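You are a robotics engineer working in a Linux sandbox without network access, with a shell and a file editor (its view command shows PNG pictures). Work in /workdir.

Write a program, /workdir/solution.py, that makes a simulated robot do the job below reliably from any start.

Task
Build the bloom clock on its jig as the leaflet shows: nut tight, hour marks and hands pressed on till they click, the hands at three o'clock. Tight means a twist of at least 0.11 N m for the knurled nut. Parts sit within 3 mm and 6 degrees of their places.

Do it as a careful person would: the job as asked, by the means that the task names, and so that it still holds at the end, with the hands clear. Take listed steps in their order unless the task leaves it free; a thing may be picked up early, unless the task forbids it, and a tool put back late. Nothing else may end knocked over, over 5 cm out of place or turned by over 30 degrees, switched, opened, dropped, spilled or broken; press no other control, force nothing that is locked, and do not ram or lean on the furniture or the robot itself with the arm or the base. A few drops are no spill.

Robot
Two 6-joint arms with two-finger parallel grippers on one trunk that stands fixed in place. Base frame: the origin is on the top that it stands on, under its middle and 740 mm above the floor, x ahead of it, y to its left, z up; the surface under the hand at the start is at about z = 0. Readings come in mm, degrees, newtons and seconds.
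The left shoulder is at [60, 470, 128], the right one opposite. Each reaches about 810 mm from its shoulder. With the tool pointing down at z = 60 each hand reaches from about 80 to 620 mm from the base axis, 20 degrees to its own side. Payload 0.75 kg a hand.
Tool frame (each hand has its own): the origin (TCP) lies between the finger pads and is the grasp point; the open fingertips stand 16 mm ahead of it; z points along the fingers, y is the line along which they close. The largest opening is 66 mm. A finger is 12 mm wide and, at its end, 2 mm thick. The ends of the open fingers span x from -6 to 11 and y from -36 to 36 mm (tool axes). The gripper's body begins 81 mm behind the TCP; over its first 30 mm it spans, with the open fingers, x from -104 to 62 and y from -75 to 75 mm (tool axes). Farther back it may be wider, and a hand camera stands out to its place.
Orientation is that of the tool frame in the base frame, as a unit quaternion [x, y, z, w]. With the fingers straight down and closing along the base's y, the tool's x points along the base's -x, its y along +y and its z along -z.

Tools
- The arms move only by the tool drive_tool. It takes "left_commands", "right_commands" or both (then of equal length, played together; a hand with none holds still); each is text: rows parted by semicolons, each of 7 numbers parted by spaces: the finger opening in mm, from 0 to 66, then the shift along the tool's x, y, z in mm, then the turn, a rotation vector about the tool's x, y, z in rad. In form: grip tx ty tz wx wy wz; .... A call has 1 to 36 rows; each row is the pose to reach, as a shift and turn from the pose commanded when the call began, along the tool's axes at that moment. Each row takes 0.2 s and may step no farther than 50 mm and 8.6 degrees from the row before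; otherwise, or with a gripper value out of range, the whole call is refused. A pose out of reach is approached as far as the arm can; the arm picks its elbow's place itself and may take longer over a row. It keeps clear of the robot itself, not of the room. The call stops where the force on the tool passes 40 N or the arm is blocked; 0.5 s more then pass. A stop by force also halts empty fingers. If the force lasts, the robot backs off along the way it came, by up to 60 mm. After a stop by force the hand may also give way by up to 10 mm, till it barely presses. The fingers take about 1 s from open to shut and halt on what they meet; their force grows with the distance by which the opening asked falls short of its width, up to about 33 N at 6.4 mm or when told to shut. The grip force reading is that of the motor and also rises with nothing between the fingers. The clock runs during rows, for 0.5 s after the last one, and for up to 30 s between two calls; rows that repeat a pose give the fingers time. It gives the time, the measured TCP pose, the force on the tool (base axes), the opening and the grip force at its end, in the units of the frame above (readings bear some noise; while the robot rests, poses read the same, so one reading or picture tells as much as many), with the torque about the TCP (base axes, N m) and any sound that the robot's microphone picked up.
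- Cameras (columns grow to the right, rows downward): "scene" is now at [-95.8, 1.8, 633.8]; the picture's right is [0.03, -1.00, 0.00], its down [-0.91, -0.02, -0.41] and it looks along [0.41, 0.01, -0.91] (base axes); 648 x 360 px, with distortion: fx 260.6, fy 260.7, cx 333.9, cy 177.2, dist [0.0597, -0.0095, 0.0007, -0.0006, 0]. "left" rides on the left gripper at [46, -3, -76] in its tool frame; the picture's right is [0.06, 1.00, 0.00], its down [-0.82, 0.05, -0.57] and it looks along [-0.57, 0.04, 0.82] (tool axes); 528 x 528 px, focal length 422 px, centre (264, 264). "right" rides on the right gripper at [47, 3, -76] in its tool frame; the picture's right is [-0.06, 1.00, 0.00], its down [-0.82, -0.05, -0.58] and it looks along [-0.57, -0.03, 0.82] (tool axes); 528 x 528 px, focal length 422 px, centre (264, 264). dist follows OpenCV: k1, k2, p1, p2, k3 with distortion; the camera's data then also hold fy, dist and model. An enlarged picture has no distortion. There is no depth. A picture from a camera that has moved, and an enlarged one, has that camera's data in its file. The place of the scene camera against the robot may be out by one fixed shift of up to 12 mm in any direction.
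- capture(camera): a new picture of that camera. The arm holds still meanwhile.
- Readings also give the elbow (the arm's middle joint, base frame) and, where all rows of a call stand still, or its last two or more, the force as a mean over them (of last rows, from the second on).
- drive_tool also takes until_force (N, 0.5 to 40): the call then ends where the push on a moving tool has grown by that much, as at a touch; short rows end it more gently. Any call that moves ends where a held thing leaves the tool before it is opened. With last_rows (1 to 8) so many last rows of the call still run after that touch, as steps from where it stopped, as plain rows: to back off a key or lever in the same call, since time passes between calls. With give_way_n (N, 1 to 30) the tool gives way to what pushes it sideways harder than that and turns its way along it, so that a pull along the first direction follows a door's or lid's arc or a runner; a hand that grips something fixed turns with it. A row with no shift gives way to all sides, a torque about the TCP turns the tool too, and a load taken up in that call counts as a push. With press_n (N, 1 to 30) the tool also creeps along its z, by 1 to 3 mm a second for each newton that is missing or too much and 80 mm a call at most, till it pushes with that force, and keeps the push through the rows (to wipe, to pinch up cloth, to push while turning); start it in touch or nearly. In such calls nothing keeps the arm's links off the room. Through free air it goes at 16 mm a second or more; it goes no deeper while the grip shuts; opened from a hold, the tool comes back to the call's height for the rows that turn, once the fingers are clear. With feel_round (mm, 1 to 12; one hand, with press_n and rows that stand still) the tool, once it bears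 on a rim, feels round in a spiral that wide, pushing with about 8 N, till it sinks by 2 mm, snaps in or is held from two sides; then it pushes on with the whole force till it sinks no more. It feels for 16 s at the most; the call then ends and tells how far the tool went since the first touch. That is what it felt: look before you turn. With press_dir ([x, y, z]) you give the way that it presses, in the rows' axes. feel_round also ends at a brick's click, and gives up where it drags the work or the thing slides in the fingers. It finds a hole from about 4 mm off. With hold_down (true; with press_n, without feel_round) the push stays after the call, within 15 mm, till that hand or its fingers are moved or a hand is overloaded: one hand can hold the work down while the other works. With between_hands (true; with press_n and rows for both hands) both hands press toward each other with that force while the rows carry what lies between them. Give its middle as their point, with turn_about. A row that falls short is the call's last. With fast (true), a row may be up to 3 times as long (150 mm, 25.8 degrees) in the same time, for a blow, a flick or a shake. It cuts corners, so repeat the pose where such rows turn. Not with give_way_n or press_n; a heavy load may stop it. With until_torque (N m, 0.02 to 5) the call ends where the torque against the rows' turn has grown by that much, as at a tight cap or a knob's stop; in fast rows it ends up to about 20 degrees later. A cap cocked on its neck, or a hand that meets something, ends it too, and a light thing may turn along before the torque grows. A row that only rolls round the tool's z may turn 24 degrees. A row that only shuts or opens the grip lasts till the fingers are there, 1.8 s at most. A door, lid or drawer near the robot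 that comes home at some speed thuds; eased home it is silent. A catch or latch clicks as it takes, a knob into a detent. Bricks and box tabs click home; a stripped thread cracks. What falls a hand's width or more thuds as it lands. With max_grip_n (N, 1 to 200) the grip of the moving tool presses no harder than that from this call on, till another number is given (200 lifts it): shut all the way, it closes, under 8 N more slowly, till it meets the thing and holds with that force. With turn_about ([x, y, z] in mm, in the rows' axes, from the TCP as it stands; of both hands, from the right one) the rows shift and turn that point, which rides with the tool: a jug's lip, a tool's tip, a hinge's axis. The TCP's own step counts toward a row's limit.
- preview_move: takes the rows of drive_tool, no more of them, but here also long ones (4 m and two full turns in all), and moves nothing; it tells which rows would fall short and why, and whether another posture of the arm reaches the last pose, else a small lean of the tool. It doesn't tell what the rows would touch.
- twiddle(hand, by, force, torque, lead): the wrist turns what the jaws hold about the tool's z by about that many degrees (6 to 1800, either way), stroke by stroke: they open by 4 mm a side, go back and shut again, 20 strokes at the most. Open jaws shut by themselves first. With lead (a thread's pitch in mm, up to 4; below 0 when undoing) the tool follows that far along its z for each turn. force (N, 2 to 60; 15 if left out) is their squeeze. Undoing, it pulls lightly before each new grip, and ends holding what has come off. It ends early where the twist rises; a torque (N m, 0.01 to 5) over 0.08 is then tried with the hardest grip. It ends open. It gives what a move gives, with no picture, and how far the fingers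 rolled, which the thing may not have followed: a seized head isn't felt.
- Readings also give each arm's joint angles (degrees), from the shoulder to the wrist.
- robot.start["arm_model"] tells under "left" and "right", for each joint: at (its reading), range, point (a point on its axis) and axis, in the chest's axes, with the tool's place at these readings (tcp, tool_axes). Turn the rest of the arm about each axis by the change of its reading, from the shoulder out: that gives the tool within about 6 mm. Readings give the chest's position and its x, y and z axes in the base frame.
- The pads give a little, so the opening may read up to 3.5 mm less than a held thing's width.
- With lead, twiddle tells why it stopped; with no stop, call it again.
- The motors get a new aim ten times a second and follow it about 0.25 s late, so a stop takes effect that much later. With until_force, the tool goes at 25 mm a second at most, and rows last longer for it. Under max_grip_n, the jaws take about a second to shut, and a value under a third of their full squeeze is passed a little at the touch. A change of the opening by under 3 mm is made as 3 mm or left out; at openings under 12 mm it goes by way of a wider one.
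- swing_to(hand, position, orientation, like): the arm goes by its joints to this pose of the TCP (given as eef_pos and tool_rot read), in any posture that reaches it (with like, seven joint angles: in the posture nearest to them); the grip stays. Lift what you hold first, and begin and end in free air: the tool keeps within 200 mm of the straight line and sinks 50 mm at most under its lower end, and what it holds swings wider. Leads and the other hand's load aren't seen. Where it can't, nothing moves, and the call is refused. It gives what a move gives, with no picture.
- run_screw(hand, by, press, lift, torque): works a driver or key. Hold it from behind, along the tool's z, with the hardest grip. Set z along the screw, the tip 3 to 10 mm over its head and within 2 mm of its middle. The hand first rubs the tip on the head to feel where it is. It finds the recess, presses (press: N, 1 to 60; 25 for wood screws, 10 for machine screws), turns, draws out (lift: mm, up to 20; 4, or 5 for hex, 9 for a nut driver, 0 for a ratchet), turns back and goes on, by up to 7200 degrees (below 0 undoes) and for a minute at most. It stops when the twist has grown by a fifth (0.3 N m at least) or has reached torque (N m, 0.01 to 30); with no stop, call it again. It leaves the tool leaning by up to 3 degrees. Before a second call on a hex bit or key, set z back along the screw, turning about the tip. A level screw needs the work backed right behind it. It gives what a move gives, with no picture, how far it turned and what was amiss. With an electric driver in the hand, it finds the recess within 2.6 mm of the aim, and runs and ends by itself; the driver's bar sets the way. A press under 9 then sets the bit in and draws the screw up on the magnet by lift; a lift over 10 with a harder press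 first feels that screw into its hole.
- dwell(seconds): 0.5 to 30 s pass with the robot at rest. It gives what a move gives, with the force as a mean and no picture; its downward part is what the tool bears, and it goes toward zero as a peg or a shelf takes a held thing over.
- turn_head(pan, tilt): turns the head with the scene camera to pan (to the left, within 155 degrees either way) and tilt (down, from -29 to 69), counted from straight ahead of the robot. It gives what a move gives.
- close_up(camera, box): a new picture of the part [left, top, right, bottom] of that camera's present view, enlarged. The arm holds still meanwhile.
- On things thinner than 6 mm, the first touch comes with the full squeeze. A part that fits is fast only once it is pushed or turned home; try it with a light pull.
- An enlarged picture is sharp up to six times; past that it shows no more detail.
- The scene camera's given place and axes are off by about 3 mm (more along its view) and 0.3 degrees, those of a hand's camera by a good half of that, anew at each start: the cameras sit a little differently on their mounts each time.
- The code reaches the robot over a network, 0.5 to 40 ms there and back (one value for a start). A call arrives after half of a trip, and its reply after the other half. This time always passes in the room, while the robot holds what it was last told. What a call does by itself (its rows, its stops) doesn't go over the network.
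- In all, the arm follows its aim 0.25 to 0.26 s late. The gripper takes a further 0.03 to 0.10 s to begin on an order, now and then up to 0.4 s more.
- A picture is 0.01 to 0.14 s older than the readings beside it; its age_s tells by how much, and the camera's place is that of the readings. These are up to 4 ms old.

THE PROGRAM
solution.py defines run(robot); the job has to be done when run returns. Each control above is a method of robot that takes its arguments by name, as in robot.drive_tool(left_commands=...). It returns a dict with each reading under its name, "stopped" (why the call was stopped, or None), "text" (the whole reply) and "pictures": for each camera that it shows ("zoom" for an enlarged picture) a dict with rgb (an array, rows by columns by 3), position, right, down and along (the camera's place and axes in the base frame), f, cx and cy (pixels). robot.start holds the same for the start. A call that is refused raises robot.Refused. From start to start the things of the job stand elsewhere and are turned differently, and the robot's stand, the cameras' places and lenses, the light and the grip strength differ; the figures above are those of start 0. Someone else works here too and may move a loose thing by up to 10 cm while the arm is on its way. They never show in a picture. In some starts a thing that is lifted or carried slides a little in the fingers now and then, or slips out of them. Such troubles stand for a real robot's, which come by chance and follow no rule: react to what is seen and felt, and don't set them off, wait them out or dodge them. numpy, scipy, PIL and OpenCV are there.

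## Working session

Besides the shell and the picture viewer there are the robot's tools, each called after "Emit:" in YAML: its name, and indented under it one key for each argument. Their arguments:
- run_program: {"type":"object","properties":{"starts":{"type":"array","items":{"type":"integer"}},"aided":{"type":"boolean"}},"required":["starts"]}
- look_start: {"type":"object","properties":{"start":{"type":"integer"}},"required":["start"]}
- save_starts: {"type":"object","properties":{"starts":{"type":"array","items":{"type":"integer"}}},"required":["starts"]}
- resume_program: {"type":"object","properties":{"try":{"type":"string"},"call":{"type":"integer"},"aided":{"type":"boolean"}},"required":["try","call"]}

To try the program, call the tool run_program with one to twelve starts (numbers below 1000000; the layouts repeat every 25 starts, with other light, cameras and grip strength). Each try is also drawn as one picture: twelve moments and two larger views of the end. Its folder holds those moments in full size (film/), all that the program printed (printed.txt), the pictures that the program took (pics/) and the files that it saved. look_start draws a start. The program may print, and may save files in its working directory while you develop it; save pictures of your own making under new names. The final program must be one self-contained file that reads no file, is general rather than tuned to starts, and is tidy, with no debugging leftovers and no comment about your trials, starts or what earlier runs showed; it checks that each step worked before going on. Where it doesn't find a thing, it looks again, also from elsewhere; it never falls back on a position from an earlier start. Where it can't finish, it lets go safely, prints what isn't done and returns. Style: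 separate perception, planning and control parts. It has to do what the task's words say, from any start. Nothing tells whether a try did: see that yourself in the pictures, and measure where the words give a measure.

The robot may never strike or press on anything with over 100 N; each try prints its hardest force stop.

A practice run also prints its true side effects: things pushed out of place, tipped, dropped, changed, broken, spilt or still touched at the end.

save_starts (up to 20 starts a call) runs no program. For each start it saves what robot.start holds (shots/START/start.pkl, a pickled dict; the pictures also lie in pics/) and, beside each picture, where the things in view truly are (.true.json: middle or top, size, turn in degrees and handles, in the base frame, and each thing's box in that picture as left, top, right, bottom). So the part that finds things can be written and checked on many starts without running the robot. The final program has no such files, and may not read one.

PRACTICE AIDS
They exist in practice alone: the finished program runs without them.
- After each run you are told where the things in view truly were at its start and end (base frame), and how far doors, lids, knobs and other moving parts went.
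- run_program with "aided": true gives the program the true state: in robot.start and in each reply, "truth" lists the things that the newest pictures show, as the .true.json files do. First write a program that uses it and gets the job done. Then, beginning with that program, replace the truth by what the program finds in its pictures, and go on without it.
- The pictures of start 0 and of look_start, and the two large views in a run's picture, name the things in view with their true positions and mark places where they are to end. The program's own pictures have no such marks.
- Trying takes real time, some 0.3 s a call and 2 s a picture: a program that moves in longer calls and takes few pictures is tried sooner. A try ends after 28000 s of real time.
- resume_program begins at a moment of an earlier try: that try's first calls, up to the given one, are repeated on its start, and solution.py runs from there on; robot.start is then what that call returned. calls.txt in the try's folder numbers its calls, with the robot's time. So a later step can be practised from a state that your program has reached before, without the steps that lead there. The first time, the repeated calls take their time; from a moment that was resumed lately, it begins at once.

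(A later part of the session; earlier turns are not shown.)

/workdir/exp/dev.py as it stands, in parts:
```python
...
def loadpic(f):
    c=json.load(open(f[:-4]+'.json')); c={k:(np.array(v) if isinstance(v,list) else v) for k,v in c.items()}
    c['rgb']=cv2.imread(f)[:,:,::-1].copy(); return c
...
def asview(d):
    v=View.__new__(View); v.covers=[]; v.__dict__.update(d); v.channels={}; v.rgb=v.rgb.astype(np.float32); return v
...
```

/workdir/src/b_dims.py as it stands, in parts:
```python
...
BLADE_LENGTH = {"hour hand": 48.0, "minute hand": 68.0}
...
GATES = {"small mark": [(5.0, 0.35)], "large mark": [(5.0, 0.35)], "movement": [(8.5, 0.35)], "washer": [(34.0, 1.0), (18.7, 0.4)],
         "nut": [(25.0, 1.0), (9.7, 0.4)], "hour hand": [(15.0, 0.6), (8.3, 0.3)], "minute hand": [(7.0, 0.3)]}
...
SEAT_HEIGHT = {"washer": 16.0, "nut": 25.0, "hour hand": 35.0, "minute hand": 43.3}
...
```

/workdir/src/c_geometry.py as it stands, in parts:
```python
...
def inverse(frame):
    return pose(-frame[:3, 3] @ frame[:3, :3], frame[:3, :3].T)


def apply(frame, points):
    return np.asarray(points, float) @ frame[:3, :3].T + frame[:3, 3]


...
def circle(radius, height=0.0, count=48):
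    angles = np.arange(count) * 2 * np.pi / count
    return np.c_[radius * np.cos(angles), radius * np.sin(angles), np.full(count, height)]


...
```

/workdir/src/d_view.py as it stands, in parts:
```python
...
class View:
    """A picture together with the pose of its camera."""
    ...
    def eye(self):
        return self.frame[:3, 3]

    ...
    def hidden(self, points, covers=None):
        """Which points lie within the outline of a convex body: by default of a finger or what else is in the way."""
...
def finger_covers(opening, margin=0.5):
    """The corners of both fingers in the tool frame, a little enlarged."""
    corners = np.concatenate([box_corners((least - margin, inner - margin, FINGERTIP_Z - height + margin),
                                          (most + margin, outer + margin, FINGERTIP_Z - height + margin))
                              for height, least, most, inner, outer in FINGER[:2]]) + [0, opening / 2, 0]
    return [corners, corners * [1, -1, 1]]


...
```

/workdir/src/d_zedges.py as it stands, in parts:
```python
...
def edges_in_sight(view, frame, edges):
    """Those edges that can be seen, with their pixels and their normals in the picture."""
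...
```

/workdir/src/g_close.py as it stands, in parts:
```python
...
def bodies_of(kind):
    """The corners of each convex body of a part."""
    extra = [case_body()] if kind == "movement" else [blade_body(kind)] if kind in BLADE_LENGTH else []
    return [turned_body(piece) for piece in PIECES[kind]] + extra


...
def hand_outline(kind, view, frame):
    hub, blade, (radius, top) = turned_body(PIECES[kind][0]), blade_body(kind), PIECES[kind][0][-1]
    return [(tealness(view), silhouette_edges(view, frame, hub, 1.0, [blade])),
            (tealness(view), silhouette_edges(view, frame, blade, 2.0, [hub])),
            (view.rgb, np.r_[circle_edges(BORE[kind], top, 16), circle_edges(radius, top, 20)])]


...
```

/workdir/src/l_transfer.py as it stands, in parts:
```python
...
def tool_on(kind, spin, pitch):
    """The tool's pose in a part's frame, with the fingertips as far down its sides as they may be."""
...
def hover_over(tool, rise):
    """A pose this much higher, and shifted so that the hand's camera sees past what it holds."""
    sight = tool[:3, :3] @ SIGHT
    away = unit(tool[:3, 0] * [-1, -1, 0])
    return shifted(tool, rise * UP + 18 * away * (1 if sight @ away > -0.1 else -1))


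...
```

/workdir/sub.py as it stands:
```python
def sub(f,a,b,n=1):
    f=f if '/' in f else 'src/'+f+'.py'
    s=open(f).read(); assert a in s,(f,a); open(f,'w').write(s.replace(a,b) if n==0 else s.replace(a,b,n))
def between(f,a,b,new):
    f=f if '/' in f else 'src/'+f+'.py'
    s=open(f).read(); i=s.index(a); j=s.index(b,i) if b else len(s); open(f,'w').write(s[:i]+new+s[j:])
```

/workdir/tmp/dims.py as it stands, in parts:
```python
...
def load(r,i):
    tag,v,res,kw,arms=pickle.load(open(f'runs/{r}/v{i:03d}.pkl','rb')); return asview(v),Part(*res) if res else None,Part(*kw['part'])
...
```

```bash
cd /workdir; cat src/s_job.py exp/main.py exp/trace.py exp/dev.py; cat tmp/sub.py tmp/show.py why.sh
```

```text
# ======================================================================================
# The job
# ======================================================================================

class Supply:
    """Finds the loose parts and gets them into the right hand."""

    def __init__(self, rig, hands):
        self.rig, self.bench, self.hands, self.hand = rig, rig.bench, hands, hands[0]

    def candidates(self, kind):
        """The loose parts of a kind, each looked at closely; what only seemed to be of another size comes last."""
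        for part in sorted((part for part in self.bench.loose if family(part.kind) == family(kind)), key=lambda part: part.kind != kind):
            if not any(part is other for other in self.bench.examined):
                hand = self.hand if flat_distance(part.frame[:3, 3], self.hand.arm.base[:3, 3]) < 660 else self.hands[1]
                found = hand.examine(part)
                self.bench.replace(part, found)
                part = found
            if part is not None and part.kind == kind:
                yield part

    def stopovers(self, kind, seats, without=()):
        eye = self.rig.cameras.present("scene").eye
        return plan_stopovers(self.bench, eye, self.hand.arm.base, kind, seats, without)

    def relay(self, part, seats):
        """Lays a part that can't go straight to a seat where it can; tells whether that was possible."""
        stops = self.stopovers(part.kind, seats, [part])
        for hand in self.hands:
            grasp = hand.grasp_for(part, stops)
            if grasp is not None:
                hand.pick(part, grasp)
                hand.set_down(stops)
                return True
        return False

    def take(self, kind, seats):
        """Picks a part up, or else lays one more handily."""
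        for look in (self.rig.survey, self.rig.search):
            look()
            awkward = []
            for part in self.candidates(kind):
                grasp = self.hand.grasp_for(part, seats)
                if grasp is not None:
                    self.hand.pick(part, grasp)
                    return
                awkward.append(part)
                trace("awkward", None, None, p=part.frame[:3, 3], axis=part.frame[:3, 2])
            if any(self.relay(part, seats) for part in awkward):
                return
        raise Trouble(f"no {kind} can be taken")

    def bring(self, kind, seats):
        """Gets a part into the hand and over one of some seats, and tells which."""
        hand = self.hand
        for _ in range(4):
            if hand.held is None:
                self.take(kind, seats)
            if hand.held is not None and hand.held.kind == kind and hand.seat_among(seats) is not None:
                seat = hand.hover(seats)
                hand.measure_held()
                return seat
            if hand.held is not None:
                self.put_away(hand)
        raise Trouble(f"the {kind} can't be brought to its place")

    def put_away(self, hand):
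        """Lays a held part on a free spot, in any way in which it rests."""
        things, eye = self.bench.things(), self.rig.cameras.present("scene").eye
        hand.set_down([(0, part.frame) for part in ways_to_rest(hand.held.kind, things, eye)])

    def recover(self):
        for hand in self.hands:
            hand.recover()
            if hand.held is not None:
                try:
                    hand.measure_held()
                except Trouble:
                    self.put_away(hand)
            if hand.held is not None and hand is not self.hand:
                self.put_away(hand)


class Job:
    """The steps of the leaflet. Each can be begun anew after a mishap."""

    def __init__(self, robot):
        self.rig = Rig(robot)
        self.bench, self.cameras = self.rig.bench, self.rig.cameras
        self.hand, self.pair = Hand(self.rig, "right"), Pair(self.rig)
        self.supply = Supply(self.rig, [self.hand, Hand(self.rig, "left")])
        self.movement = self.nut = None
        self.free_hours = list(range(12))

    def steps(self):
        marks = [(f"{size} {number + 1}", partial(self.fit_mark, size))
                 for size in ("large mark", "small mark") for number in range(HOUR_SIZE.count(size))]
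        return [("finding the kit", self.rig.set_up), ("measuring the jig", self.measure_jig), ("movement", self.fit_movement),
                ("washer", self.fit_washer), ("face", self.fit_face), ("nut", self.fit_nut), ("tightening the nut", self.tighten_nut),
                ("measuring the face", self.measure_face), *marks,
                ("hour hand", partial(self.fit_hand, "hour hand", 3)), ("minute hand", partial(self.fit_hand, "minute hand", 12))]

    def recover(self):
        self.pair.recover()
        self.supply.recover()

    def measure_jig(self):
        bench = self.bench
        if not self.hand.look_at(apply(bench.jig, 52 * UP), 200):
            raise Trouble("there is no place from which to look at the jig")
        view = self.hand.close_view(apply(bench.jig, 30 * UP), 110)
        jig, share, _ = fit_outline([view], jig_outline, bench.jig, (2, 2, 0.5, 0, 0, 1), (3, 1.5, 0.8, 0.4))
        trace("jig", view, jig, d=jig[:3, 3] - bench.jig[:3, 3], share=share)
        if share < 0.5:
            raise Trouble("the jig is not where it was seen")
        bench.jig = jig

    def bring_to_shaft(self, kind, turn):
        """Lets a part down over the movement's shaft; gives its seat."""
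        seat = self.supply.bring(kind, [(0, pose(apply(self.movement, SEAT_HEIGHT[kind] * UP), turn))])
        self.movement = locate_shaft(self.hand.close_view(apply(self.movement, 38 * UP), 20), self.movement, SEAT_HEIGHT[kind])
        seat = pose(apply(self.movement, SEAT_HEIGHT[kind] * UP), seat[:3, :3])
        self.hand.lower(seat)
        return seat

    def leave(self, seat, within):
        """Lets go of a part that is not pressed on, and makes sure that it lies in its seat; gives it as it is seen."""
        part = Part(self.hand.let_go().kind, seat)
        view = self.hand.view_of(part, 6)
        seen = measure_part(view, [part], 4)
        trace("left", view, seen, part=part)
        if seen is None or flat_distance(seen.frame[:3, 3], seat[:3, 3]) > within:
            raise Trouble(f"the {part.kind} does not lie in its place")
        self.bench.fitted.append(seen)
        return seen

    def fit_movement(self):
        seat = self.supply.bring("movement", [(0, pose([*self.bench.jig[:2, 3], NEST_FLOOR], self.bench.jig[:3, :3]))])
        self.hand.lower(seat)
        self.movement = self.leave(seat, 2.5).frame

    def fit_washer(self):
        self.leave(self.bring_to_shaft("washer", np.eye(3)), 2.5)

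    def fit_face(self):
        pair, bench = self.pair, self.bench
        self.rig.survey()
        bench.face = self.rig.locate_face()[1]
        shaft = locate_shaft(self.cameras.close("scene", apply(self.movement, 35 * UP), 30), self.movement, FACE_HEIGHT - NEST_FLOOR)
        seat = pose([*shaft[:2, 3], FACE_HEIGHT], bench.jig[:3, :3])
        pair.take(seat)
        pair.lift(FACE_HEIGHT + 60)
        pair.bring_to(shifted(seat, 60 * UP), 5, 20)
        pair.bring_to(shifted(seat, 32 * UP), 0.8)
        pair.bring_to(shifted(seat, 17.5 * UP), 0.5, 4)
        pair.carry(shifted(seat, -1.5 * UP), 3)
        pair.let_go()
        pair.look()
        bench.face = pair.face
        if np.linalg.norm(pair.face[:3, 3] - seat[:3, 3]) > 2.5 or np.linalg.norm(turn_vector(seat[:3, :3].T @ pair.face[:3, :3])) > 3.5:
            raise Trouble("the face does not lie in its place")
        bench.face = pose([*pair.face[:2, 3], FACE_HEIGHT], rot_z(heading(pair.face[:3, 0])))

    def fit_nut(self):
        self.nut = self.leave(shifted(self.bring_to_shaft("nut", np.eye(3)), LOOSE_HEIGHT["nut"] * UP), 3.0)

    def tighten_nut(self):
        hand, seat = self.hand, self.movement @ pose(SEAT_HEIGHT["nut"] * UP)
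        hand.arm.grip = GRIPS["nut"].width + RELEASE
        hand.stand_over(self.nut.frame[:3, 3], HOVER, -150)
        for _ in range(14):
            self.nut, tight = hand.turn_nut(self.nut, seat)
            if tight:
                hand.arm.slide(backed(hand.arm.tool, HOVER))
                self.bench.fitted = [Part("nut", seat) if part.kind == "nut" else part for part in self.bench.fitted]
                return
        raise Trouble("the nut does not come tight")

    def measure_face(self):
        """Measures the face anew now that it is fixed, and the arm against it."""
        self.rig.make_way()
        self.rig.calibrate_scene([FACE_HEIGHT])
        self.rig.calibrate(self.hand.arm, 5)
        trace("face", None, None, p=self.bench.face[:3, 3], yaw=heading(self.bench.face[:3, 0]), m=self.movement[:3, 3])
        self.movement = pose([*self.bench.face[:2, 3], NEST_FLOOR], self.movement[:3, :3])

    def press_home(self, seat, clicks):
        """Presses the held part on till it clicks, and lets go of it."""
        hand, kind = self.hand, self.hand.held.kind
        if not hand.press(hand.held.frame[:3, 3], LOOSE_HEIGHT[kind] + 1, clicks):
            raise Trouble(f"the {kind} does not click")
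        trace("pushed", None, None, off=hand.part.frame[:3, 3] - seat[:3, 3])
        self.bench.fitted.append(Part(kind, seat))
        hand.let_go()

    def fit_mark(self, size):
        face = self.bench.face
        holes = {hour: face @ pose(HOUR_HOLES[hour] - MARK_PIN * UP) for hour in self.free_hours if HOUR_SIZE[hour] == size}
        seat = self.supply.bring(size, [(0, hole) for hole in holes.values()])
        hour = min(holes, key=lambda hour: flat_distance(holes[hour][:3, 3], seat[:3, 3]))
        hole = locate_hole(self.hand.close_view(apply(face, HOUR_HOLES[hour]), 14), face, hour)
        trace("hole", None, None, hour=hour, d=hole - apply(face, HOUR_HOLES[hour]), pitch=angle_between(self.hand.held.frame[:3, 2], -UP))
        seat, clicks = pose(hole - MARK_PIN * UP, seat[:3, :3]), self.rig.link.clicks
        self.hand.lower(seat)
        self.press_home(seat, clicks)
        self.free_hours.remove(hour)

    def fit_hand(self, kind, hour):
        hand, clicks = self.hand, self.rig.link.clicks
        seat = self.bring_to_shaft(kind, rot_z(heading(self.bench.face[:3, 0]) - 30 * hour))
        if self.rig.link.clicks == clicks:
            hand.measure_held()
            if abs(wrap(heading(hand.part.frame[:3, 0]) - heading(seat[:3, 0]))) > 2.5:
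                raise Trouble(f"the {kind} has turned in the fingers")
        self.press_home(seat, clicks)
        part = Part(kind, seat)
        view = hand.view_of(part, 8)
        seen = measure_in_fingers(view, part, hand.arm.tool[:3, 1])
        trace("left", view, seen, part=part)
def make(robot):
    J=Job(robot); J.rig.extra=dict(hand=J.hand,lefthand=J.supply.hands[1],pair=J.pair,job=J); return J.rig
def job(robot):
    rig,stage=begin(robot,make); J=rig.extra['job']; steps=J.steps(); names=[n for n,_ in steps]
    at=0 if stage is None else names.index(stage)+1
    for name,step in steps[at:]:
        if name in SKIP: continue
        for k in range(5):
            try:
                if k: J.recover()
                step(); break
            except Trouble as t: trace('TROUBLE',None,None,why=str(t))
        else: print('FAILED at',name); return
        checkpoint(name)
    rig.make_way(); print('done')
SKIP=[]


import pickle,time,os,glob
np.set_printoptions(precision=2, suppress=True, linewidth=200)
_T=[]; _R=[None]; LOG=[]
def small(v):
    d=dict(v.__dict__); d['rgb']=np.clip(d['rgb'],0,255).astype(np.uint8); d['channels']={}; return d
def now():
    return max(a.reply['time'] for a in _R[0].arms.values()) if _R[0] else 0
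def trace(tag,view,result,**kw):
    n=len(_T); _T.append(tag); txt=f'{n:3d} t={now():.0f} {tag}'
    kw={k:(tuple(v) if isinstance(v,Part) else v) for k,v in kw.items()}
    if isinstance(result,Part):
        txt+=f' {result.kind} {result.frame[:3,3]} tilt {angle_between(result.frame[:3,2],UP):.1f} {LOG}'
        if 'part' in kw: d=inverse(kw['part'][1])@result.frame; txt+=f' d={result.frame[:3,3]-kw["part"][1][:3,3]} {turn_vector(d[:3,:3])}'
    elif view is not None and 'part' in kw: txt+=f' NONE {kw["part"][0]} {kw["part"][1][:3,3]} {LOG}'
    txt+=''.join(f' {k}={np.round(np.array(v,float),2) if not isinstance(v,str) else v}' for k,v in kw.items() if k!='part' and np.size(v)<13)
    open('trace.txt','a').write(txt.replace('np.float64','')+'\n')
    if view is not None:
        pickle.dump((tag,small(view),tuple(result) if isinstance(result,Part) else result,kw,{s:(a.tool,a.opening) for s,a in _R[0].arms.items()}),open(f'v{n:03d}.pkl','wb'))
_drive=drive_together
def drive_together(aims,**o):
    try: _drive(aims,**o)
    finally:
        for self,rows in aims.items():
            r=self.reply; extra=[l for l in r['text'].split('\n') if not l.startswith(('left','right','time','chest','head'))]
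            P_,A_=joint_axes(self.stated_base,self.read); F_=np.array(r[self.side+'_wrist_force']); tau=-((np.cross(self.stated[:3,3]-P_,F_)/1000+r[self.side+'_ft_torque'])*A_).sum(1)
            open('tau.txt','a').write(' '.join(f'{x:.3f}' for x in (r['time'],self.side=='right',*tau,*(self.aim-self.aim_for(self.joints)),*self.joints))+'\n')
            open('drive.txt','a').write(f"{r['time']:.1f} {self.side[0]} n={len(rows)} {self.tool[:3,3]} q={self.joints.round(1)} F={np.array(r[self.side+'_wrist_force'])} op={self.opening} gf={r[self.side+'_grasp_force']} {r['stopped'] or ''} {extra or ''}\n")
_settle=Arm.settle
def _slog(self,point,target,within,*a,**k):
    t=self.reply['time']; ok=_settle(self,point,target,within,*a,**k); trace('settle',None,None,ok=ok,secs=self.reply['time']-t,miss=target-apply(self.tool,point)); return ok
Arm.settle=_slog
class _Proxy:
    def __init__(s,robot): s._r=robot; s.start=robot.start; s.Refused=robot.Refused; s.calls=0; s.last_time=0; s.timed_call=0
    def __getattr__(s,name):
        f=getattr(s._r,name)
        def call(*a,**k):
            s.calls+=1; r=f(*a,**k)
            if 'time' in r: s.last_time=r['time']; s.timed_call=s.calls
            return r
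        return call
def _plain(x):
    if isinstance(x,tuple) and hasattr(x,'_fields'): return ('@'+type(x).__name__,[_plain(v) for v in x],id(x))
    if isinstance(x,list): return [_plain(v) for v in x]
    if isinstance(x,dict): return {k:_plain(v) for k,v in x.items()}
    return x
def _fancy(x,memo):
    if isinstance(x,tuple) and x and isinstance(x[0],str) and x[0][:1]=='@':
        if x[2] not in memo: memo[x[2]]=globals()[x[0][1:]](*[_fancy(v,memo) for v in x[1]])
        return memo[x[2]]
    if isinstance(x,list): return [_fancy(v,memo) for v in x]
    if isinstance(x,dict): return {k:_fancy(v,memo) for k,v in x.items()}
    return x
def _holders(rig): return dict(cal=rig.calibration,bench=rig.bench,cams=rig.cameras,rig=rig,**rig.arms,**getattr(rig,'extra',{}))
def checkpoint(name):
    rig=_R[0]; rob=rig.link.robot; ok=(np.ndarray,list,dict,tuple,float,int,str,bool,type(None))
    r=rob.dwell(seconds=0.5)
    state={k:{n:_plain(v) for n,v in o.__dict__.items() if isinstance(v,ok) and n not in('arms','extra')} for k,o in _holders(rig).items()}
    run=os.path.basename(os.getcwd())
    pickle.dump(dict(name=name,start=dict(rob.start),calls=rob.calls,time=r['time'],n=len(_T),state=state),open(f'/workdir/ckpt/{run}_{rob.calls}_{r["time"]:.1f}.pkl','wb'))
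    open('trace.txt','a').write(f'== checkpoint {name} call {rob.calls} t={r["time"]:.1f}\n')
def begin(robot,make=None):
    rob=_Proxy(robot); t=robot.start['time']; ck=None
    if t>1:
        s=os.getcwd().split('_')[-1]; s=[p for p in os.path.basename(os.getcwd()).split('_') if p.startswith('start')][0]
        fs=sorted(glob.glob(f'/workdir/ckpt/*_{s}_*.pkl'),key=lambda f:abs(float(f[:-4].split('_')[-1])-t))
        ck=pickle.load(open(fs[0],'rb')); rob.start=ck['start']; rob.calls=ck['calls']; _T.extend([0]*ck['n']); print('resumed',fs[0],t)
    rig=(make or Rig)(rob); _R[0]=rig
    if ck:
        memo={}
        for k,o in _holders(rig).items(): o.__dict__.update(_fancy(ck['state'].get(k,{}),memo))
        for a in rig.arms.values(): a.take(robot.start)
    return rig,ck and ck['name']

def run(robot):
    import traceback
    try: job(robot)
    except Exception: open('trace.txt','a').write(traceback.format_exc()); print('EXC')
import glob,json,pickle,os,sys,time
for _f in sorted(glob.glob('/workdir/src/*.py')): exec(compile(open(_f).read(),_f,'exec'))
np.set_printoptions(precision=2, suppress=True, linewidth=200)
LOG=[]
def trace(*a,**k): pass
def loadpic(f):
    c=json.load(open(f[:-4]+'.json')); c={k:(np.array(v) if isinstance(v,list) else v) for k,v in c.items()}
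    c['rgb']=cv2.imread(f)[:,:,::-1].copy(); return c
def gam(i,g=1.5): return (255*(np.clip(i,0,255)/255.)**(1/g)).astype(np.uint8)
def sheet(ims,cols,out='/workdir/tmp/a.png'):
    H=max(i.shape[0] for i in ims); W=max(i.shape[1] for i in ims); n=(len(ims)+cols-1)//cols
    S=np.zeros((n*H,cols*W,3),np.uint8)
    for k,i in enumerate(ims): S[k//cols*H:k//cols*H+i.shape[0],k%cols*W:k%cols*W+i.shape[1]]=i if i.ndim==3 else i[...,None]
    cv2.imwrite(out,S[:,:,::-1])
def dots(im,px,col=(0,255,0),r=1):
    for p in np.reshape(px,(-1,2)):
        if np.all(np.abs(p)<5000): cv2.circle(im,tuple(int(v) for v in np.round((p-.5)*16)),int(r*16),col,-1,cv2.LINE_AA,4)
def lastrun(start): return sorted(glob.glob(f'/workdir/runs/*_start{start}'))[-1]
def asview(d):
    v=View.__new__(View); v.covers=[]; v.__dict__.update(d); v.channels={}; v.rgb=v.rgb.astype(np.float32); return v
def fit_dims(views,model,x0,reaches,prior=None,show=None):
    """model(x,k,view)->list of (image, frame, edges); edges must keep their count"""
    x=np.array(x0,float)
    for reach in reaches:
        obs=[]
        for k,v in enumerate(views):
            for j,(im,fr,e) in enumerate(model(x,k,v)):
                f,n,h=measure_edges(v,im,fr,e,reach); obs.append((k,j,f,n/v.scale(apply(fr,e[0,0])),h>8))
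        def res(x):
            M={k:model(x,k,v) for k,v in enumerate(views)}
            r=np.concatenate([((views[k].project(apply(M[k][j][1],M[k][j][2][:,0]))-f)*n).sum(1)[ok] for k,j,f,n,ok in obs])/(reach/8)
            return np.r_[r,(x-x0)/(prior if prior is not None else 100)]
        r=least_squares(res,x,loss='cauchy',max_nfev=15); x=r.x
    if show is not None:
        ims=[]
        for k,v in enumerate(views):
            im=gam(v.rgb,1.3).copy()
            for _,fr,e in model(x,k,v): dots(im,v.project(apply(fr,e[:,0])),(0,0,255),1)
            ims.append(im)
        show.extend(ims)
    return x,np.median(np.abs(r.fun))*reach/8
def seg(a,b,n=10):
    a,b=np.array(a,float),np.array(b,float); t=(np.arange(n)+1.)/(n+1)
    return np.stack([a+t[:,None]*(b-a),np.tile(unit(b-a),(n,1))],1)
def drawn(v,part,outline=None,g=1.3):
    im=gam(v.rgb,g).copy()
    if part is not None:
        fr=part.frame if outline is None else part
        for _,e in (outline or outline_of(part.kind))(v,fr):
            if len(e): dots(im,edges_in_sight(v,fr,e)[1],(0,0,255),2)
    return im
def measure_edges(v,im,fr,e,reach):
    pts=apply(fr,e[:,0]); px=v.project(pts); al=unit(v.project(pts+.01*e[:,1]@fr[:3,:3].T)-px); n=al[:,::-1]*[-1,1]
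    f,h=sharpest_steps(v,im,px,n,max(reach*v.scale(pts.mean(0)),3)); return f,n,np.where(v.shows(px,3)&~v.hidden(pts),h,-1)
exec(open('/workdir/exp/dev.py').read())
# show.py cols size run:ids ...
cols,size=int(sys.argv[1]),int(sys.argv[2]); ims=[]
for a in sys.argv[3:]:
    r,ids=a.split(':'); r=glob.glob(f'/workdir/runs/{r.replace("_","_start")}*' if '*' in r else f'/workdir/runs/{r.replace("_","_start")}')[0]
    fs=sorted(glob.glob(r+'/v*.pkl')) if ids=='all' else [f'{r}/v{int(i):03d}.pkl' for i in ids.split(',')]
    for f in fs:
        tag,v,res,kw,arms=pickle.load(open(f,'rb')); v=asview(v)
        p=Part(*res) if isinstance(res,tuple) else Part(*kw['part']) if 'part' in kw else None
        im=drawn(v,p); im=cv2.resize(im,(size,size*im.shape[0]//im.shape[1]),interpolation=cv2.INTER_AREA); cv2.putText(im,f'{f[-7:-4]} {tag}'+('' if isinstance(res,tuple) else ' ?'),(5,20),0,.6,(255,255,0),2); ims.append(im)
sheet(ims,cols)
#!/bin/bash
# why.sh run [before]: troubles of a run, with the lines before them
for d in /workdir/runs/$1*; do echo "--- $(basename $d) $(tail -n 1 $d/trace.txt | cut -c1-80)"; grep -h -B${2:-0} "TROUBLE\|Error" $d/trace.txt | grep -v '^--' | cut -c1-${3:-170}; grep -h "leant\|thud\|crack" $d/drive.txt | sed 's/q=.*gf=//' | cut -c1-150 | head -5; donecat: tmp/sub.py: No such file or directory
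```

```bash
cd /workdir; ls tmp | head -50; find . -name "sub.py" | head; cat $(find . -name "sub.py" | head -1); grep -n "" runs/036_start7/trace.txt | tail -n 45 | cut -c1-220; python3 tmp/show.py 3 600 036_7:262,263,270,273,279,282
```

```text
a.png
b.png
bands.pkl
cal0.pkl
cal3.pkl
cal8.pkl
dims.py
ed.py
jig.py
leaf.png
mos0.pkl
mos1.pkl
mos10.pkl
mos11.pkl
mos12.pkl
mos13.pkl
mos15.pkl
mos16.pkl
mos2.pkl
mos3.pkl
mos4.pkl
mos5.pkl
mos6.pkl
mos7.pkl
mos8.pkl
mos9.pkl
parts.png
scenes0.png
scenes1.png
show.py
st.py
stat.py
sv.py
t.py
t2.py
./sub.py
def sub(f,a,b,n=1):
    f=f if '/' in f else 'src/'+f+'.py'
    s=open(f).read(); assert a in s,(f,a); open(f,'w').write(s.replace(a,b) if n==0 else s.replace(a,b,n))
def between(f,a,b,new):
    f=f if '/' in f else 'src/'+f+'.py'
    s=open(f).read(); i=s.index(a); j=s.index(b,i) if b else len(s); open(f,'w').write(s[:i]+new+s[j:])
320:298 t=1303 awkward p=[ 172.39 -538.14    0.  ] axis=[0. 0. 1.]
321:299 t=1315 examine NONE hour hand [ 359.8  -137.73   65.04] [(0.18, 'ho', 0), (0.24, 'mi', 0), (0.22, 'mi', 0), (0.16, 'ho', 0)]
322:300 t=1318 examine NONE hour hand [ 359.8  -137.73   65.04] [(0.22, 'mi', 0), (0.22, 'mi', 0), (0.27, 'ho', 0), (0.24, 'ho', 0)]
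323:301 t=1322 examine NONE hour hand [ 364.13 -123.81   65.04] [(0.23, 'ho', 0), (0.24, 'ho', 0), (0.21, 'ho', 0), (0.22, 'ho', 0)]
324:302 t=1326 examine NONE hour hand [ 364.13 -123.81   65.04] [(0.22, 'ho', 0), (0.28, 'ho', 0), (0.29, 'ho', 0), (0.27, 'ho', 0)]
325:303 t=1326 TROUBLE why=no minute hand can be taken
326:304 t=1338 survey n=[4. 0. 0. 0. 0. 1. 3.] board=[ 401.09 -335.46   -0.02]
327:305 t=1338 awkward p=[ 172.39 -538.14    0.  ] axis=[0. 0. 1.]
328:306 t=1356 search n=[5. 0. 0. 0. 1. 1. 3.]
329:307 t=1360 search n=[5. 0. 0. 0. 1. 1. 3.]
330:308 t=1366 search n=[5. 0. 0. 0. 1. 1. 3.]
331:309 t=1370 search n=[5. 0. 0. 0. 1. 1. 3.]
332:310 t=1373 search n=[5. 0. 0. 0. 1. 1. 3.]
333:311 t=1381 search n=[5. 0. 0. 0. 2. 1. 3.]
334:312 t=1384 search n=[5. 0. 0. 0. 2. 1. 3.]
335:313 t=1384 awkward p=[ 172.39 -538.14    0.  ] axis=[0. 0. 1.]
336:314 t=1396 examine NONE hour hand [ 362.13 -100.71   65.04] [(0.4, 'mi', 0), (0.27, 'ho', 0), (0.29, 'ho', 0), (0.41, 'mi', 0)]
337:315 t=1402 examine NONE hour hand [ 362.13 -100.71   65.04] [(0.31, 'mi', 0), (0.32, 'mi', 0), (0.39, 'ho', 0), (0.41, 'mi', 0)]
338:316 t=1407 examine NONE hour hand [ 363.24 -122.6    65.04] [(0.25, 'ho', 0), (0.26, 'ho', 0), (0.32, 'ho', 0), (0.25, 'ho', 0)]
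339:317 t=1410 examine NONE hour hand [ 363.24 -122.6    65.04] [(0.24, 'ho', 0), (0.22, 'ho', 0), (0.25, 'ho', 0), (0.25, 'ho', 0)]
340:318 t=1410 TROUBLE why=no minute hand can be taken
341:319 t=1424 survey n=[5. 0. 0. 0. 0. 1. 3.] board=[ 401.09 -335.47   -0.02]
342:320 t=1424 awkward p=[ 172.39 -538.14    0.  ] axis=[0. 0. 1.]
343:321 t=1442 search n=[5. 0. 0. 0. 0. 1. 3.]
344:322 t=1446 search n=[5. 0. 0. 0. 0. 1. 3.]
345:323 t=1452 search n=[5. 0. 0. 0. 0. 1. 3.]
346:324 t=1456 search n=[5. 0. 0. 0. 0. 1. 3.]
347:325 t=1459 search n=[5. 0. 0. 0. 0. 1. 3.]
348:326 t=1466 search n=[6. 0. 0. 0. 0. 1. 3.]
349:327 t=1470 search n=[6. 0. 0. 0. 0. 1. 3.]
350:328 t=1470 awkward p=[ 172.39 -538.14    0.  ] axis=[0. 0. 1.]
351:329 t=1470 TROUBLE why=no minute hand can be taken
352:330 t=1486 survey n=[6. 0. 0. 0. 0. 1. 3.] board=[ 401.09 -335.47   -0.03]
353:331 t=1486 awkward p=[ 172.39 -538.14    0.  ] axis=[0. 0. 1.]
354:332 t=1505 search n=[6. 0. 0. 0. 0. 1. 3.]
355:333 t=1509 search n=[6. 0. 0. 0. 0. 1. 3.]
356:334 t=1515 search n=[6. 0. 0. 0. 0. 1. 3.]
357:335 t=1519 search n=[6. 0. 0. 0. 0. 1. 3.]
358:336 t=1522 search n=[6. 0. 0. 0. 0. 1. 3.]
359:337 t=1529 search n=[6. 0. 0. 0. 1. 1. 3.]
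360:338 t=1532 search n=[6. 0. 0. 0. 1. 1. 3.]
361:339 t=1532 awkward p=[ 172.39 -538.14    0.  ] axis=[0. 0. 1.]
362:340 t=1545 examine NONE hour hand [ 364.08 -123.74   65.04] [(0.26, 'ho', 0), (0.25, 'ho', 0), (0.22, 'ho', 0), (0.16, 'ho', 0)]
363:341 t=1548 examine NONE hour hand [ 364.08 -123.74   65.04] [(0.23, 'ho', 0), (0.25, 'ho', 0), (0.24, 'ho', 0), (0.2, 'ho', 0)]
364:342 t=1548 TROUBLE why=no minute hand can be taken
```

View /workdir/tmp/a.png

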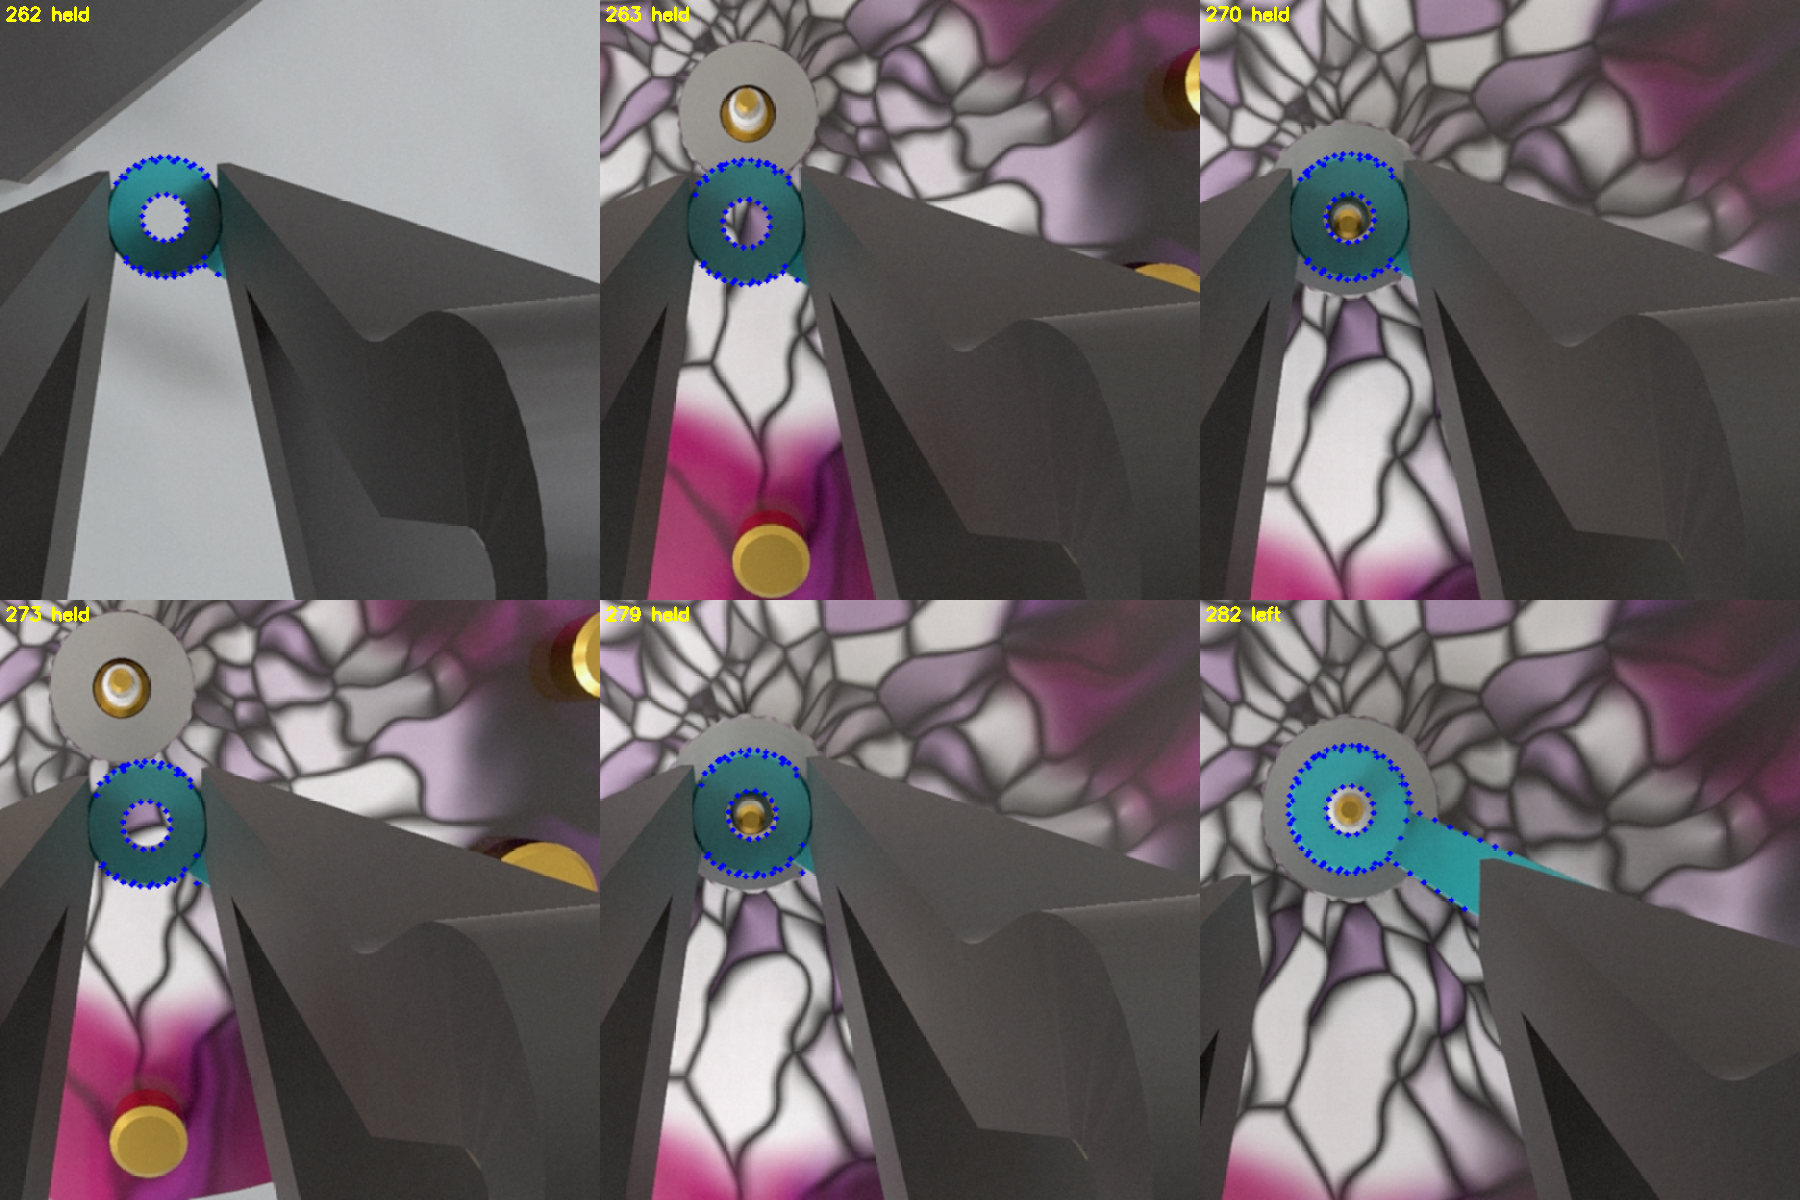

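```bash
cd /workdir; nproc; free -g | head -2; cat > tmp/t.py <<'EOF'
exec(open('/workdir/exp/dev.py').read())
tag,v,res,kw,arms=pickle.load(open('runs/036_start7/v262.pkl','rb')); v=asview(v)
tool=arms['right'][0]; mount=inverse(tool)@v.frame
c=loadpic('start0/pics/000_right.png')
for kind in BLADE_LENGTH:
  for pitch in (-32,-18,0,18,32):
    out=[]
    for spin in range(0,181,15):
        T=tool_on(kind,spin,pitch); w=View(c,T@mount); w.covers=[apply(T,k) for k in finger_covers(12.5)]
        e=hand_outline(kind,w,np.eye(4))[1][1]
        n=edges_in_sight(w,np.eye(4),e)[0]
        # shaft hidden at hover?
        H=hover_over(T,GATES[kind][0][0]+14); w2=View(c,H@mount); P=H@inverse(T)
        w2.covers=[apply(H,k) for k in finger_covers(12.5)]+[apply(P,b) for b in bodies_of(kind)]
        pts=np.concatenate([circle(2.5,h,8) for h in (0,3,6,9,12,15)])-[0,0,SEAT_HEIGHT[kind]-35]
        out.append(f'{np.sqrt((n[:,0,0]**2).sum()):4.0f}/{w2.hidden(pts).mean():.1f}')
    print(kind,pitch,' '.join(out))
EOF
python3 tmp/t.py; ls runs/036_start7/pics | head -8; ls runs/036_start7/film
```

```text
2
               total        used        free      shared  buff/cache   available
Mem:               3           0           3           0           0           3
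hour hand -32  193/0.0  119/0.0   27/0.0    0/0.0    0/0.0  149/0.0  192/0.0  197/0.0  198/0.0  198/0.0  198/0.0  169/0.0  159/1.0
hour hand -18  196/0.0  138/0.0   47/0.0    0/0.0    0/0.0   96/0.0  180/0.0  196/0.0  198/0.0  198/0.0  181/0.0  147/0.0  138/1.0
hour hand 0  196/0.0  154/0.0   62/0.0   12/0.0    0/0.0    0/0.0  167/0.0  193/0.0  197/0.0  198/0.0  175/0.0  142/0.2  133/1.0
hour hand 18  196/0.0  155/0.0   62/0.0   22/0.0    8/0.0    0/0.0  159/0.0  190/0.0  196/0.0  196/0.0  197/0.0  168/0.4  150/1.0
hour hand 32  195/1.0  157/0.4   66/0.0   20/0.0   11/0.0    6/0.0  148/0.0  185/0.0  195/0.0  196/0.0  196/0.0  195/0.0  185/0.0
minute hand -32  323/0.0  174/0.0    0/0.0    0/0.0    0/0.0  273/0.0  303/0.0  251/0.0  238/0.0  245/0.0  201/0.0  171/0.0  156/1.0
minute hand -18  324/0.0  205/0.0   36/0.0    0/0.0    0/0.0  144/0.0  297/0.0  264/0.0  251/0.0  239/0.0  177/0.0  148/0.0  139/1.0
minute hand 0  325/0.0  236/0.0   46/0.0   11/0.0    0/0.0    0/0.0  289/0.0  276/0.0  271/0.0  239/0.0  177/0.0  142/0.0  132/1.0
minute hand 18  324/0.0  247/0.0   46/0.0   19/0.0    9/0.0    0/0.0  290/0.0  308/0.0  325/0.0  270/0.0  195/0.0  159/0.2  148/1.0
minute hand 32  326/1.0  231/0.2   50/0.0   17/0.0    8/0.0    0/0.0  280/0.0  320/0.0  324/0.0  325/0.0  244/0.0  198/0.0  179/0.0
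000_left.json
000_left.png
000_right.json
000_right.png
000_scene.json
000_scene.png
003_zoom.json
003_zoom.png
00_0s.png
01_70s.png
02_158s.png
03_265s.png
04_502s.png
05_626s.png
06_763s.png
07_924s.png
08_1094s.png
09_1244s.png
10_1410s.png
11_1548s.png
```

```bash
cd /workdir
ls runs/036_start7/pics | sed -n 1,30p | tr '\n' ' '; python3 - <<'EOF'
import cv2,glob,numpy as np
ims=[]
for s in (0,2,4,7):
    f=sorted(glob.glob(f'/workdir/runs/036_start{s}/pics/*_scene.png'))[1]
    ims.append(cv2.resize(cv2.imread(f),None,fx=1.5,fy=1.5))
cv2.imwrite('/workdir/tmp/a.png',np.vstack([np.hstack(ims[:2]),np.hstack(ims[2:])]))
EOF
```

```text
000_left.json 000_left.png 000_right.json 000_right.png 000_scene.json 000_scene.png 003_zoom.json 003_zoom.png 004_zoom.json 004_zoom.png 008_zoom.json 008_zoom.png 009_zoom.json 009_zoom.png 011_scene.json 011_scene.png 012_zoom.json 012_zoom.png 013_scene.json 013_scene.png 014_zoom.json 014_zoom.png 015_zoom.json 015_zoom.png 016_zoom.json 016_zoom.png 017_zoom.json 017_zoom.png 018_zoom.json 018_zoom.png 
```

View /workdir/tmp/a.png

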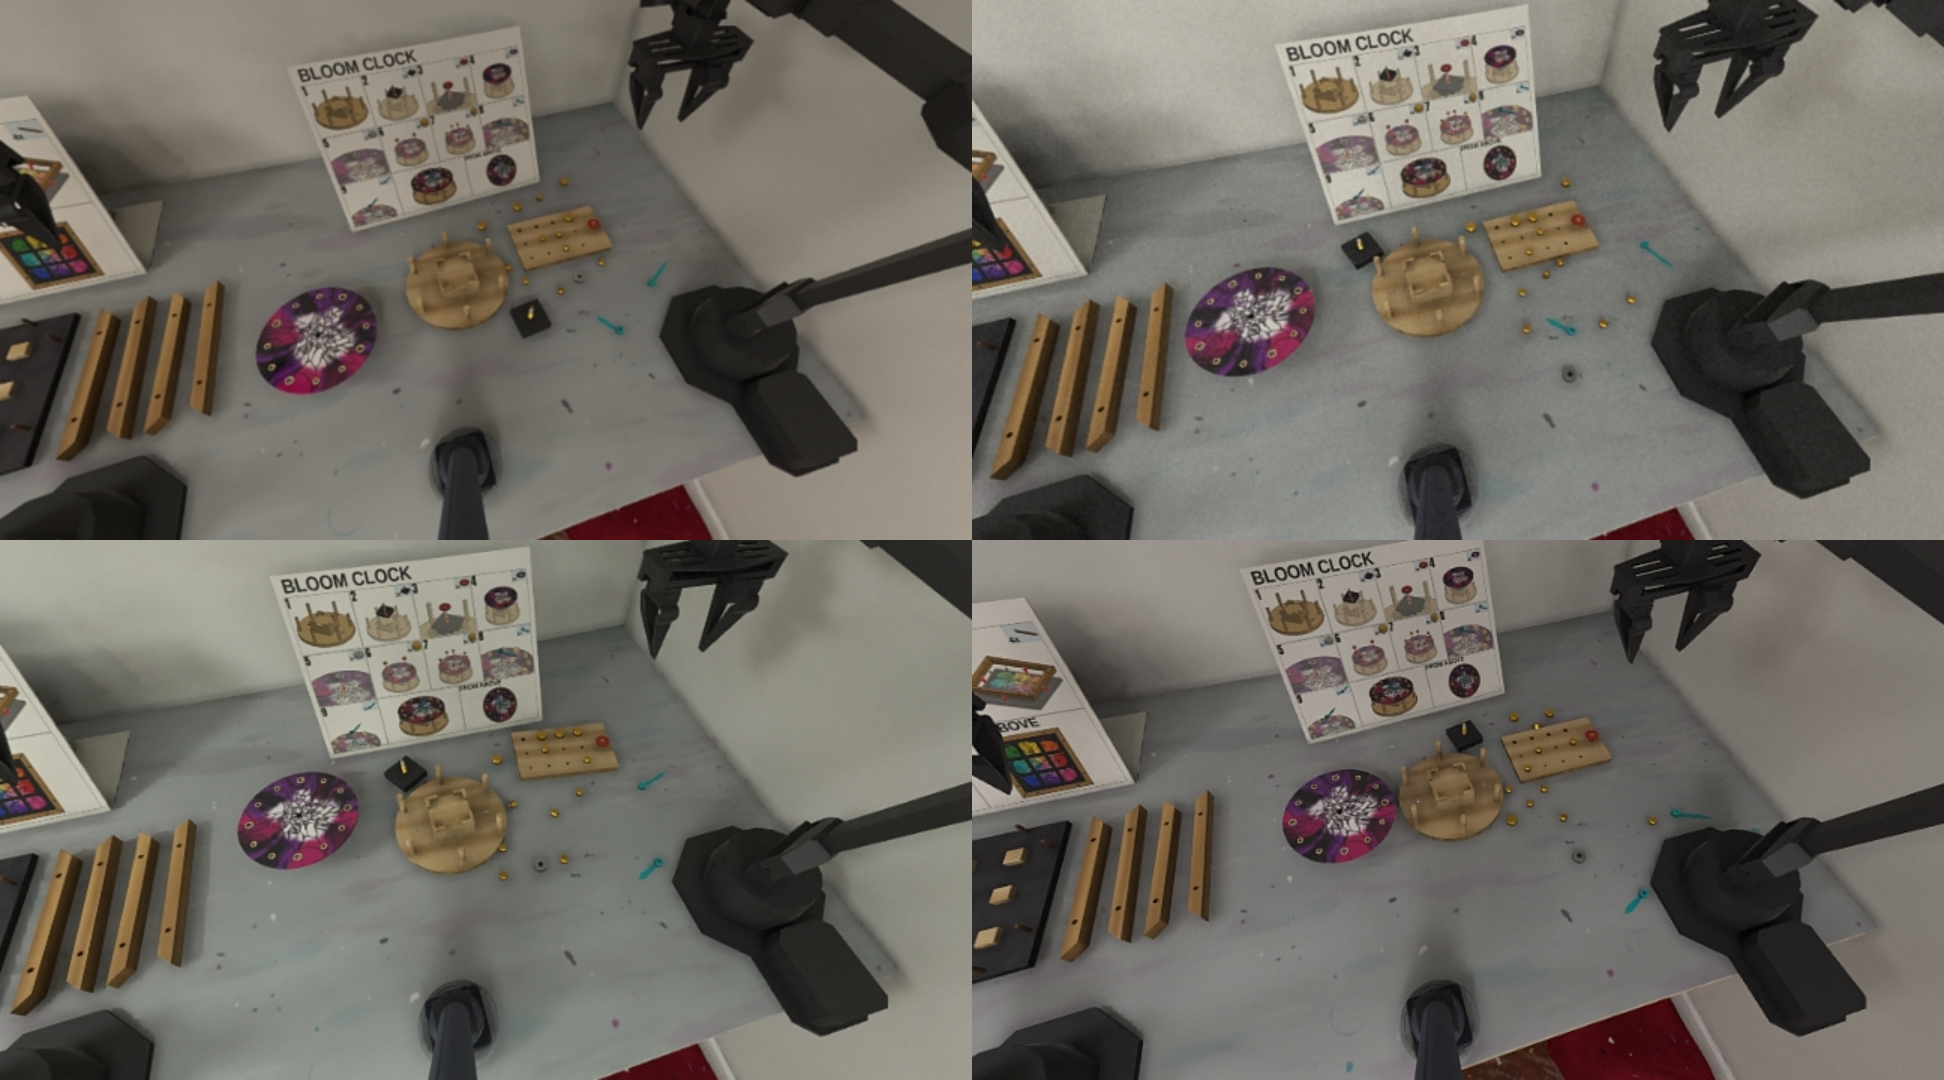

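```bash
cd /workdir; python3 tmp/stat.py 036; echo; cat tmp/stat.py; echo ----; cat tmp/t2.py; echo ----; cat tmp/st.py; ls shots | tr '\n' ' '; ls shots/0 shots/0/pics
```

```text
/036_start0 mo:0.4x1/0 wa:1.7x2/0 nu:6.7x1/0 la:1.0x1/15 la:2.3x1/15 la:2.8x2/10 la:1.1x1/15 sm:1.3x1/10 sm:3.8x3/10 sm:1.5x1/10 sm:1.1x1/10 sm:1.1x1/10 sm:2.3x1/10 sm:2.4x1/10
   settle 38 4.0 13.6 0
/036_start2 mo:0.1x1/0 wa:1.3x1/0
   settle 5 2.5 5.7 0
/036_start4 mo:0.4x1/0 wa:1.7x2/0 nu:5.8x1/0 la:0.9x1/15 la:2.0x1/10 la:1.0x1/10 la:1.0x1/10 sm:0.7x1/10 sm:1.9x1/10 sm:1.1x1/15 sm:0.9x1/10 sm:1.1x1/10 sm:1.5x1/10 sm:1.3x1/10 sm:0.7x1/10 ho:1.3x1/10 mi:-0.2x1/10
   settle 45 4.0 10.2 0
/036_start7 mo:0.4x1/0 wa:3.0x2/0 nu:6.5x1/0 la:0.7x1/10 la:2.1x1/15 la:0.9x1/10 la:1.6x1/10 sm:1.9x3/10 sm:0.9x1/10 sm:1.7x1/10 sm:0.9x1/10 sm:3.7x5/10 sm:0.9x1/10 sm:2.1x1/10 sm:3.8x3/15 ho:3.4x5/10
   settle 49 4.6 16.8 0

import sys,glob,re,numpy as np
np.set_printoptions(precision=2,suppress=True,linewidth=180)
for d in sorted(glob.glob(f'/workdir/runs/{sys.argv[1]}*')):
    L=open(d+'/trace.txt').read().split('\n'); out=[]; f=0; n=0; first=None
    for l in L:
        if ' sunk ' in l:
            n+=1
            if n==1: first=float(re.findall(r'-?[\d.]+',l.split('off=')[1])[2])
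        if ' push force' in l: f=int(float(l.split('force=')[1].split()[0]))
        if 'checkpoint' in l and n: out.append(f'{l.split()[2][:2]}:{first:.1f}x{n}/{f}'); f=n=0
    print(d[-11:],' '.join(out))
    S=[float(l.split('secs=')[1].split()[0]) for l in L if ' settle ' in l]; print('   settle',len(S),round(np.mean(S),1),max(S),sum('ok=0' in l for l in L))
----
exec(open('/workdir/exp/dev.py').read())
L,cal=pickle.load(open('runs/010_start0/log.pkl','rb'))
show=[]
for idx,L0,w in (((15,16,17),47,5),((18,19),66,3.5)):
    V=[asview(L[i][2]) for i in idx]
    B=Bench(); x0=[]
    for v in V:
        v.covers=[]
        m=(tealness(v)>22); th=cv2.distanceTransform(tidied(m,61),cv2.DIST_L2,5); px=np.argwhere(th>.9*th.max())[:,::-1].mean(0)
        hub=v.on_plane(px,4); pts=v.on_plane(np.argwhere(tidied(m,3,3))[:,::-1],1)-hub; tip=pts[np.argmax(np.linalg.norm(pts,axis=1))]
        x0+= [hub[0],hub[1],0,heading(tip)]
    n=len(x0)
    def model(x,k,v):
        fr=pose(x[4*k:4*k+3],rot_z(x[4*k+3])); ln,xw,w,w0,t=x[n:]
        P=np.array([[8,-w0,t],[xw,-w,t],[ln,0,t],[xw,w,t],[8,w0,t]])
        return [(v.rgb,fr,np.concatenate([seg(p,q,12) for p,q in zip(P,P[1:])])),(v.rgb,fr,circle_edges(2.75 if L0<50 else 1.7,8,24)),(v.rgb,fr,circle_edges(6.7,8,24))]
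    x,m=fit_dims(V,model,np.r_[x0,L0,L0*.72,w,2.5,.6],(2.5,1.5,.8,.4),prior=np.r_[[5,5,1,5]*len(V),5,5,5,5,1],show=show)
    print(x,m)
sheet([cv2.resize(i,None,fx=.7,fy=.7) for i in show],5,'tmp/b.png')
----
exec(open('/workdir/exp/dev.py').read())
for s in range(20):
    T={}
    for f in glob.glob(f'shots/{s}/pics/*.true.json'):
        d=json.load(open(f)); d=d if isinstance(d,list) else d.get('things',d)
        for t in d: T[(t['name'],tuple(t['centre']))]=t
    print(s,[(n[:5],int(c[0]),int(c[1])) for (n,c) in T if 'oak' in n or 'face' in n or 'washer' in n])
0 1 10 11 12 13 14 15 16 17 18 19 2 3 4 5 6 7 8 9 shots/0:
pics
start.pkl

shots/0/pics:
000_left.json
000_left.png
000_left.true.json
000_right.json
000_right.png
000_right.true.json
000_scene.json
000_scene.png
000_scene.true.json
```

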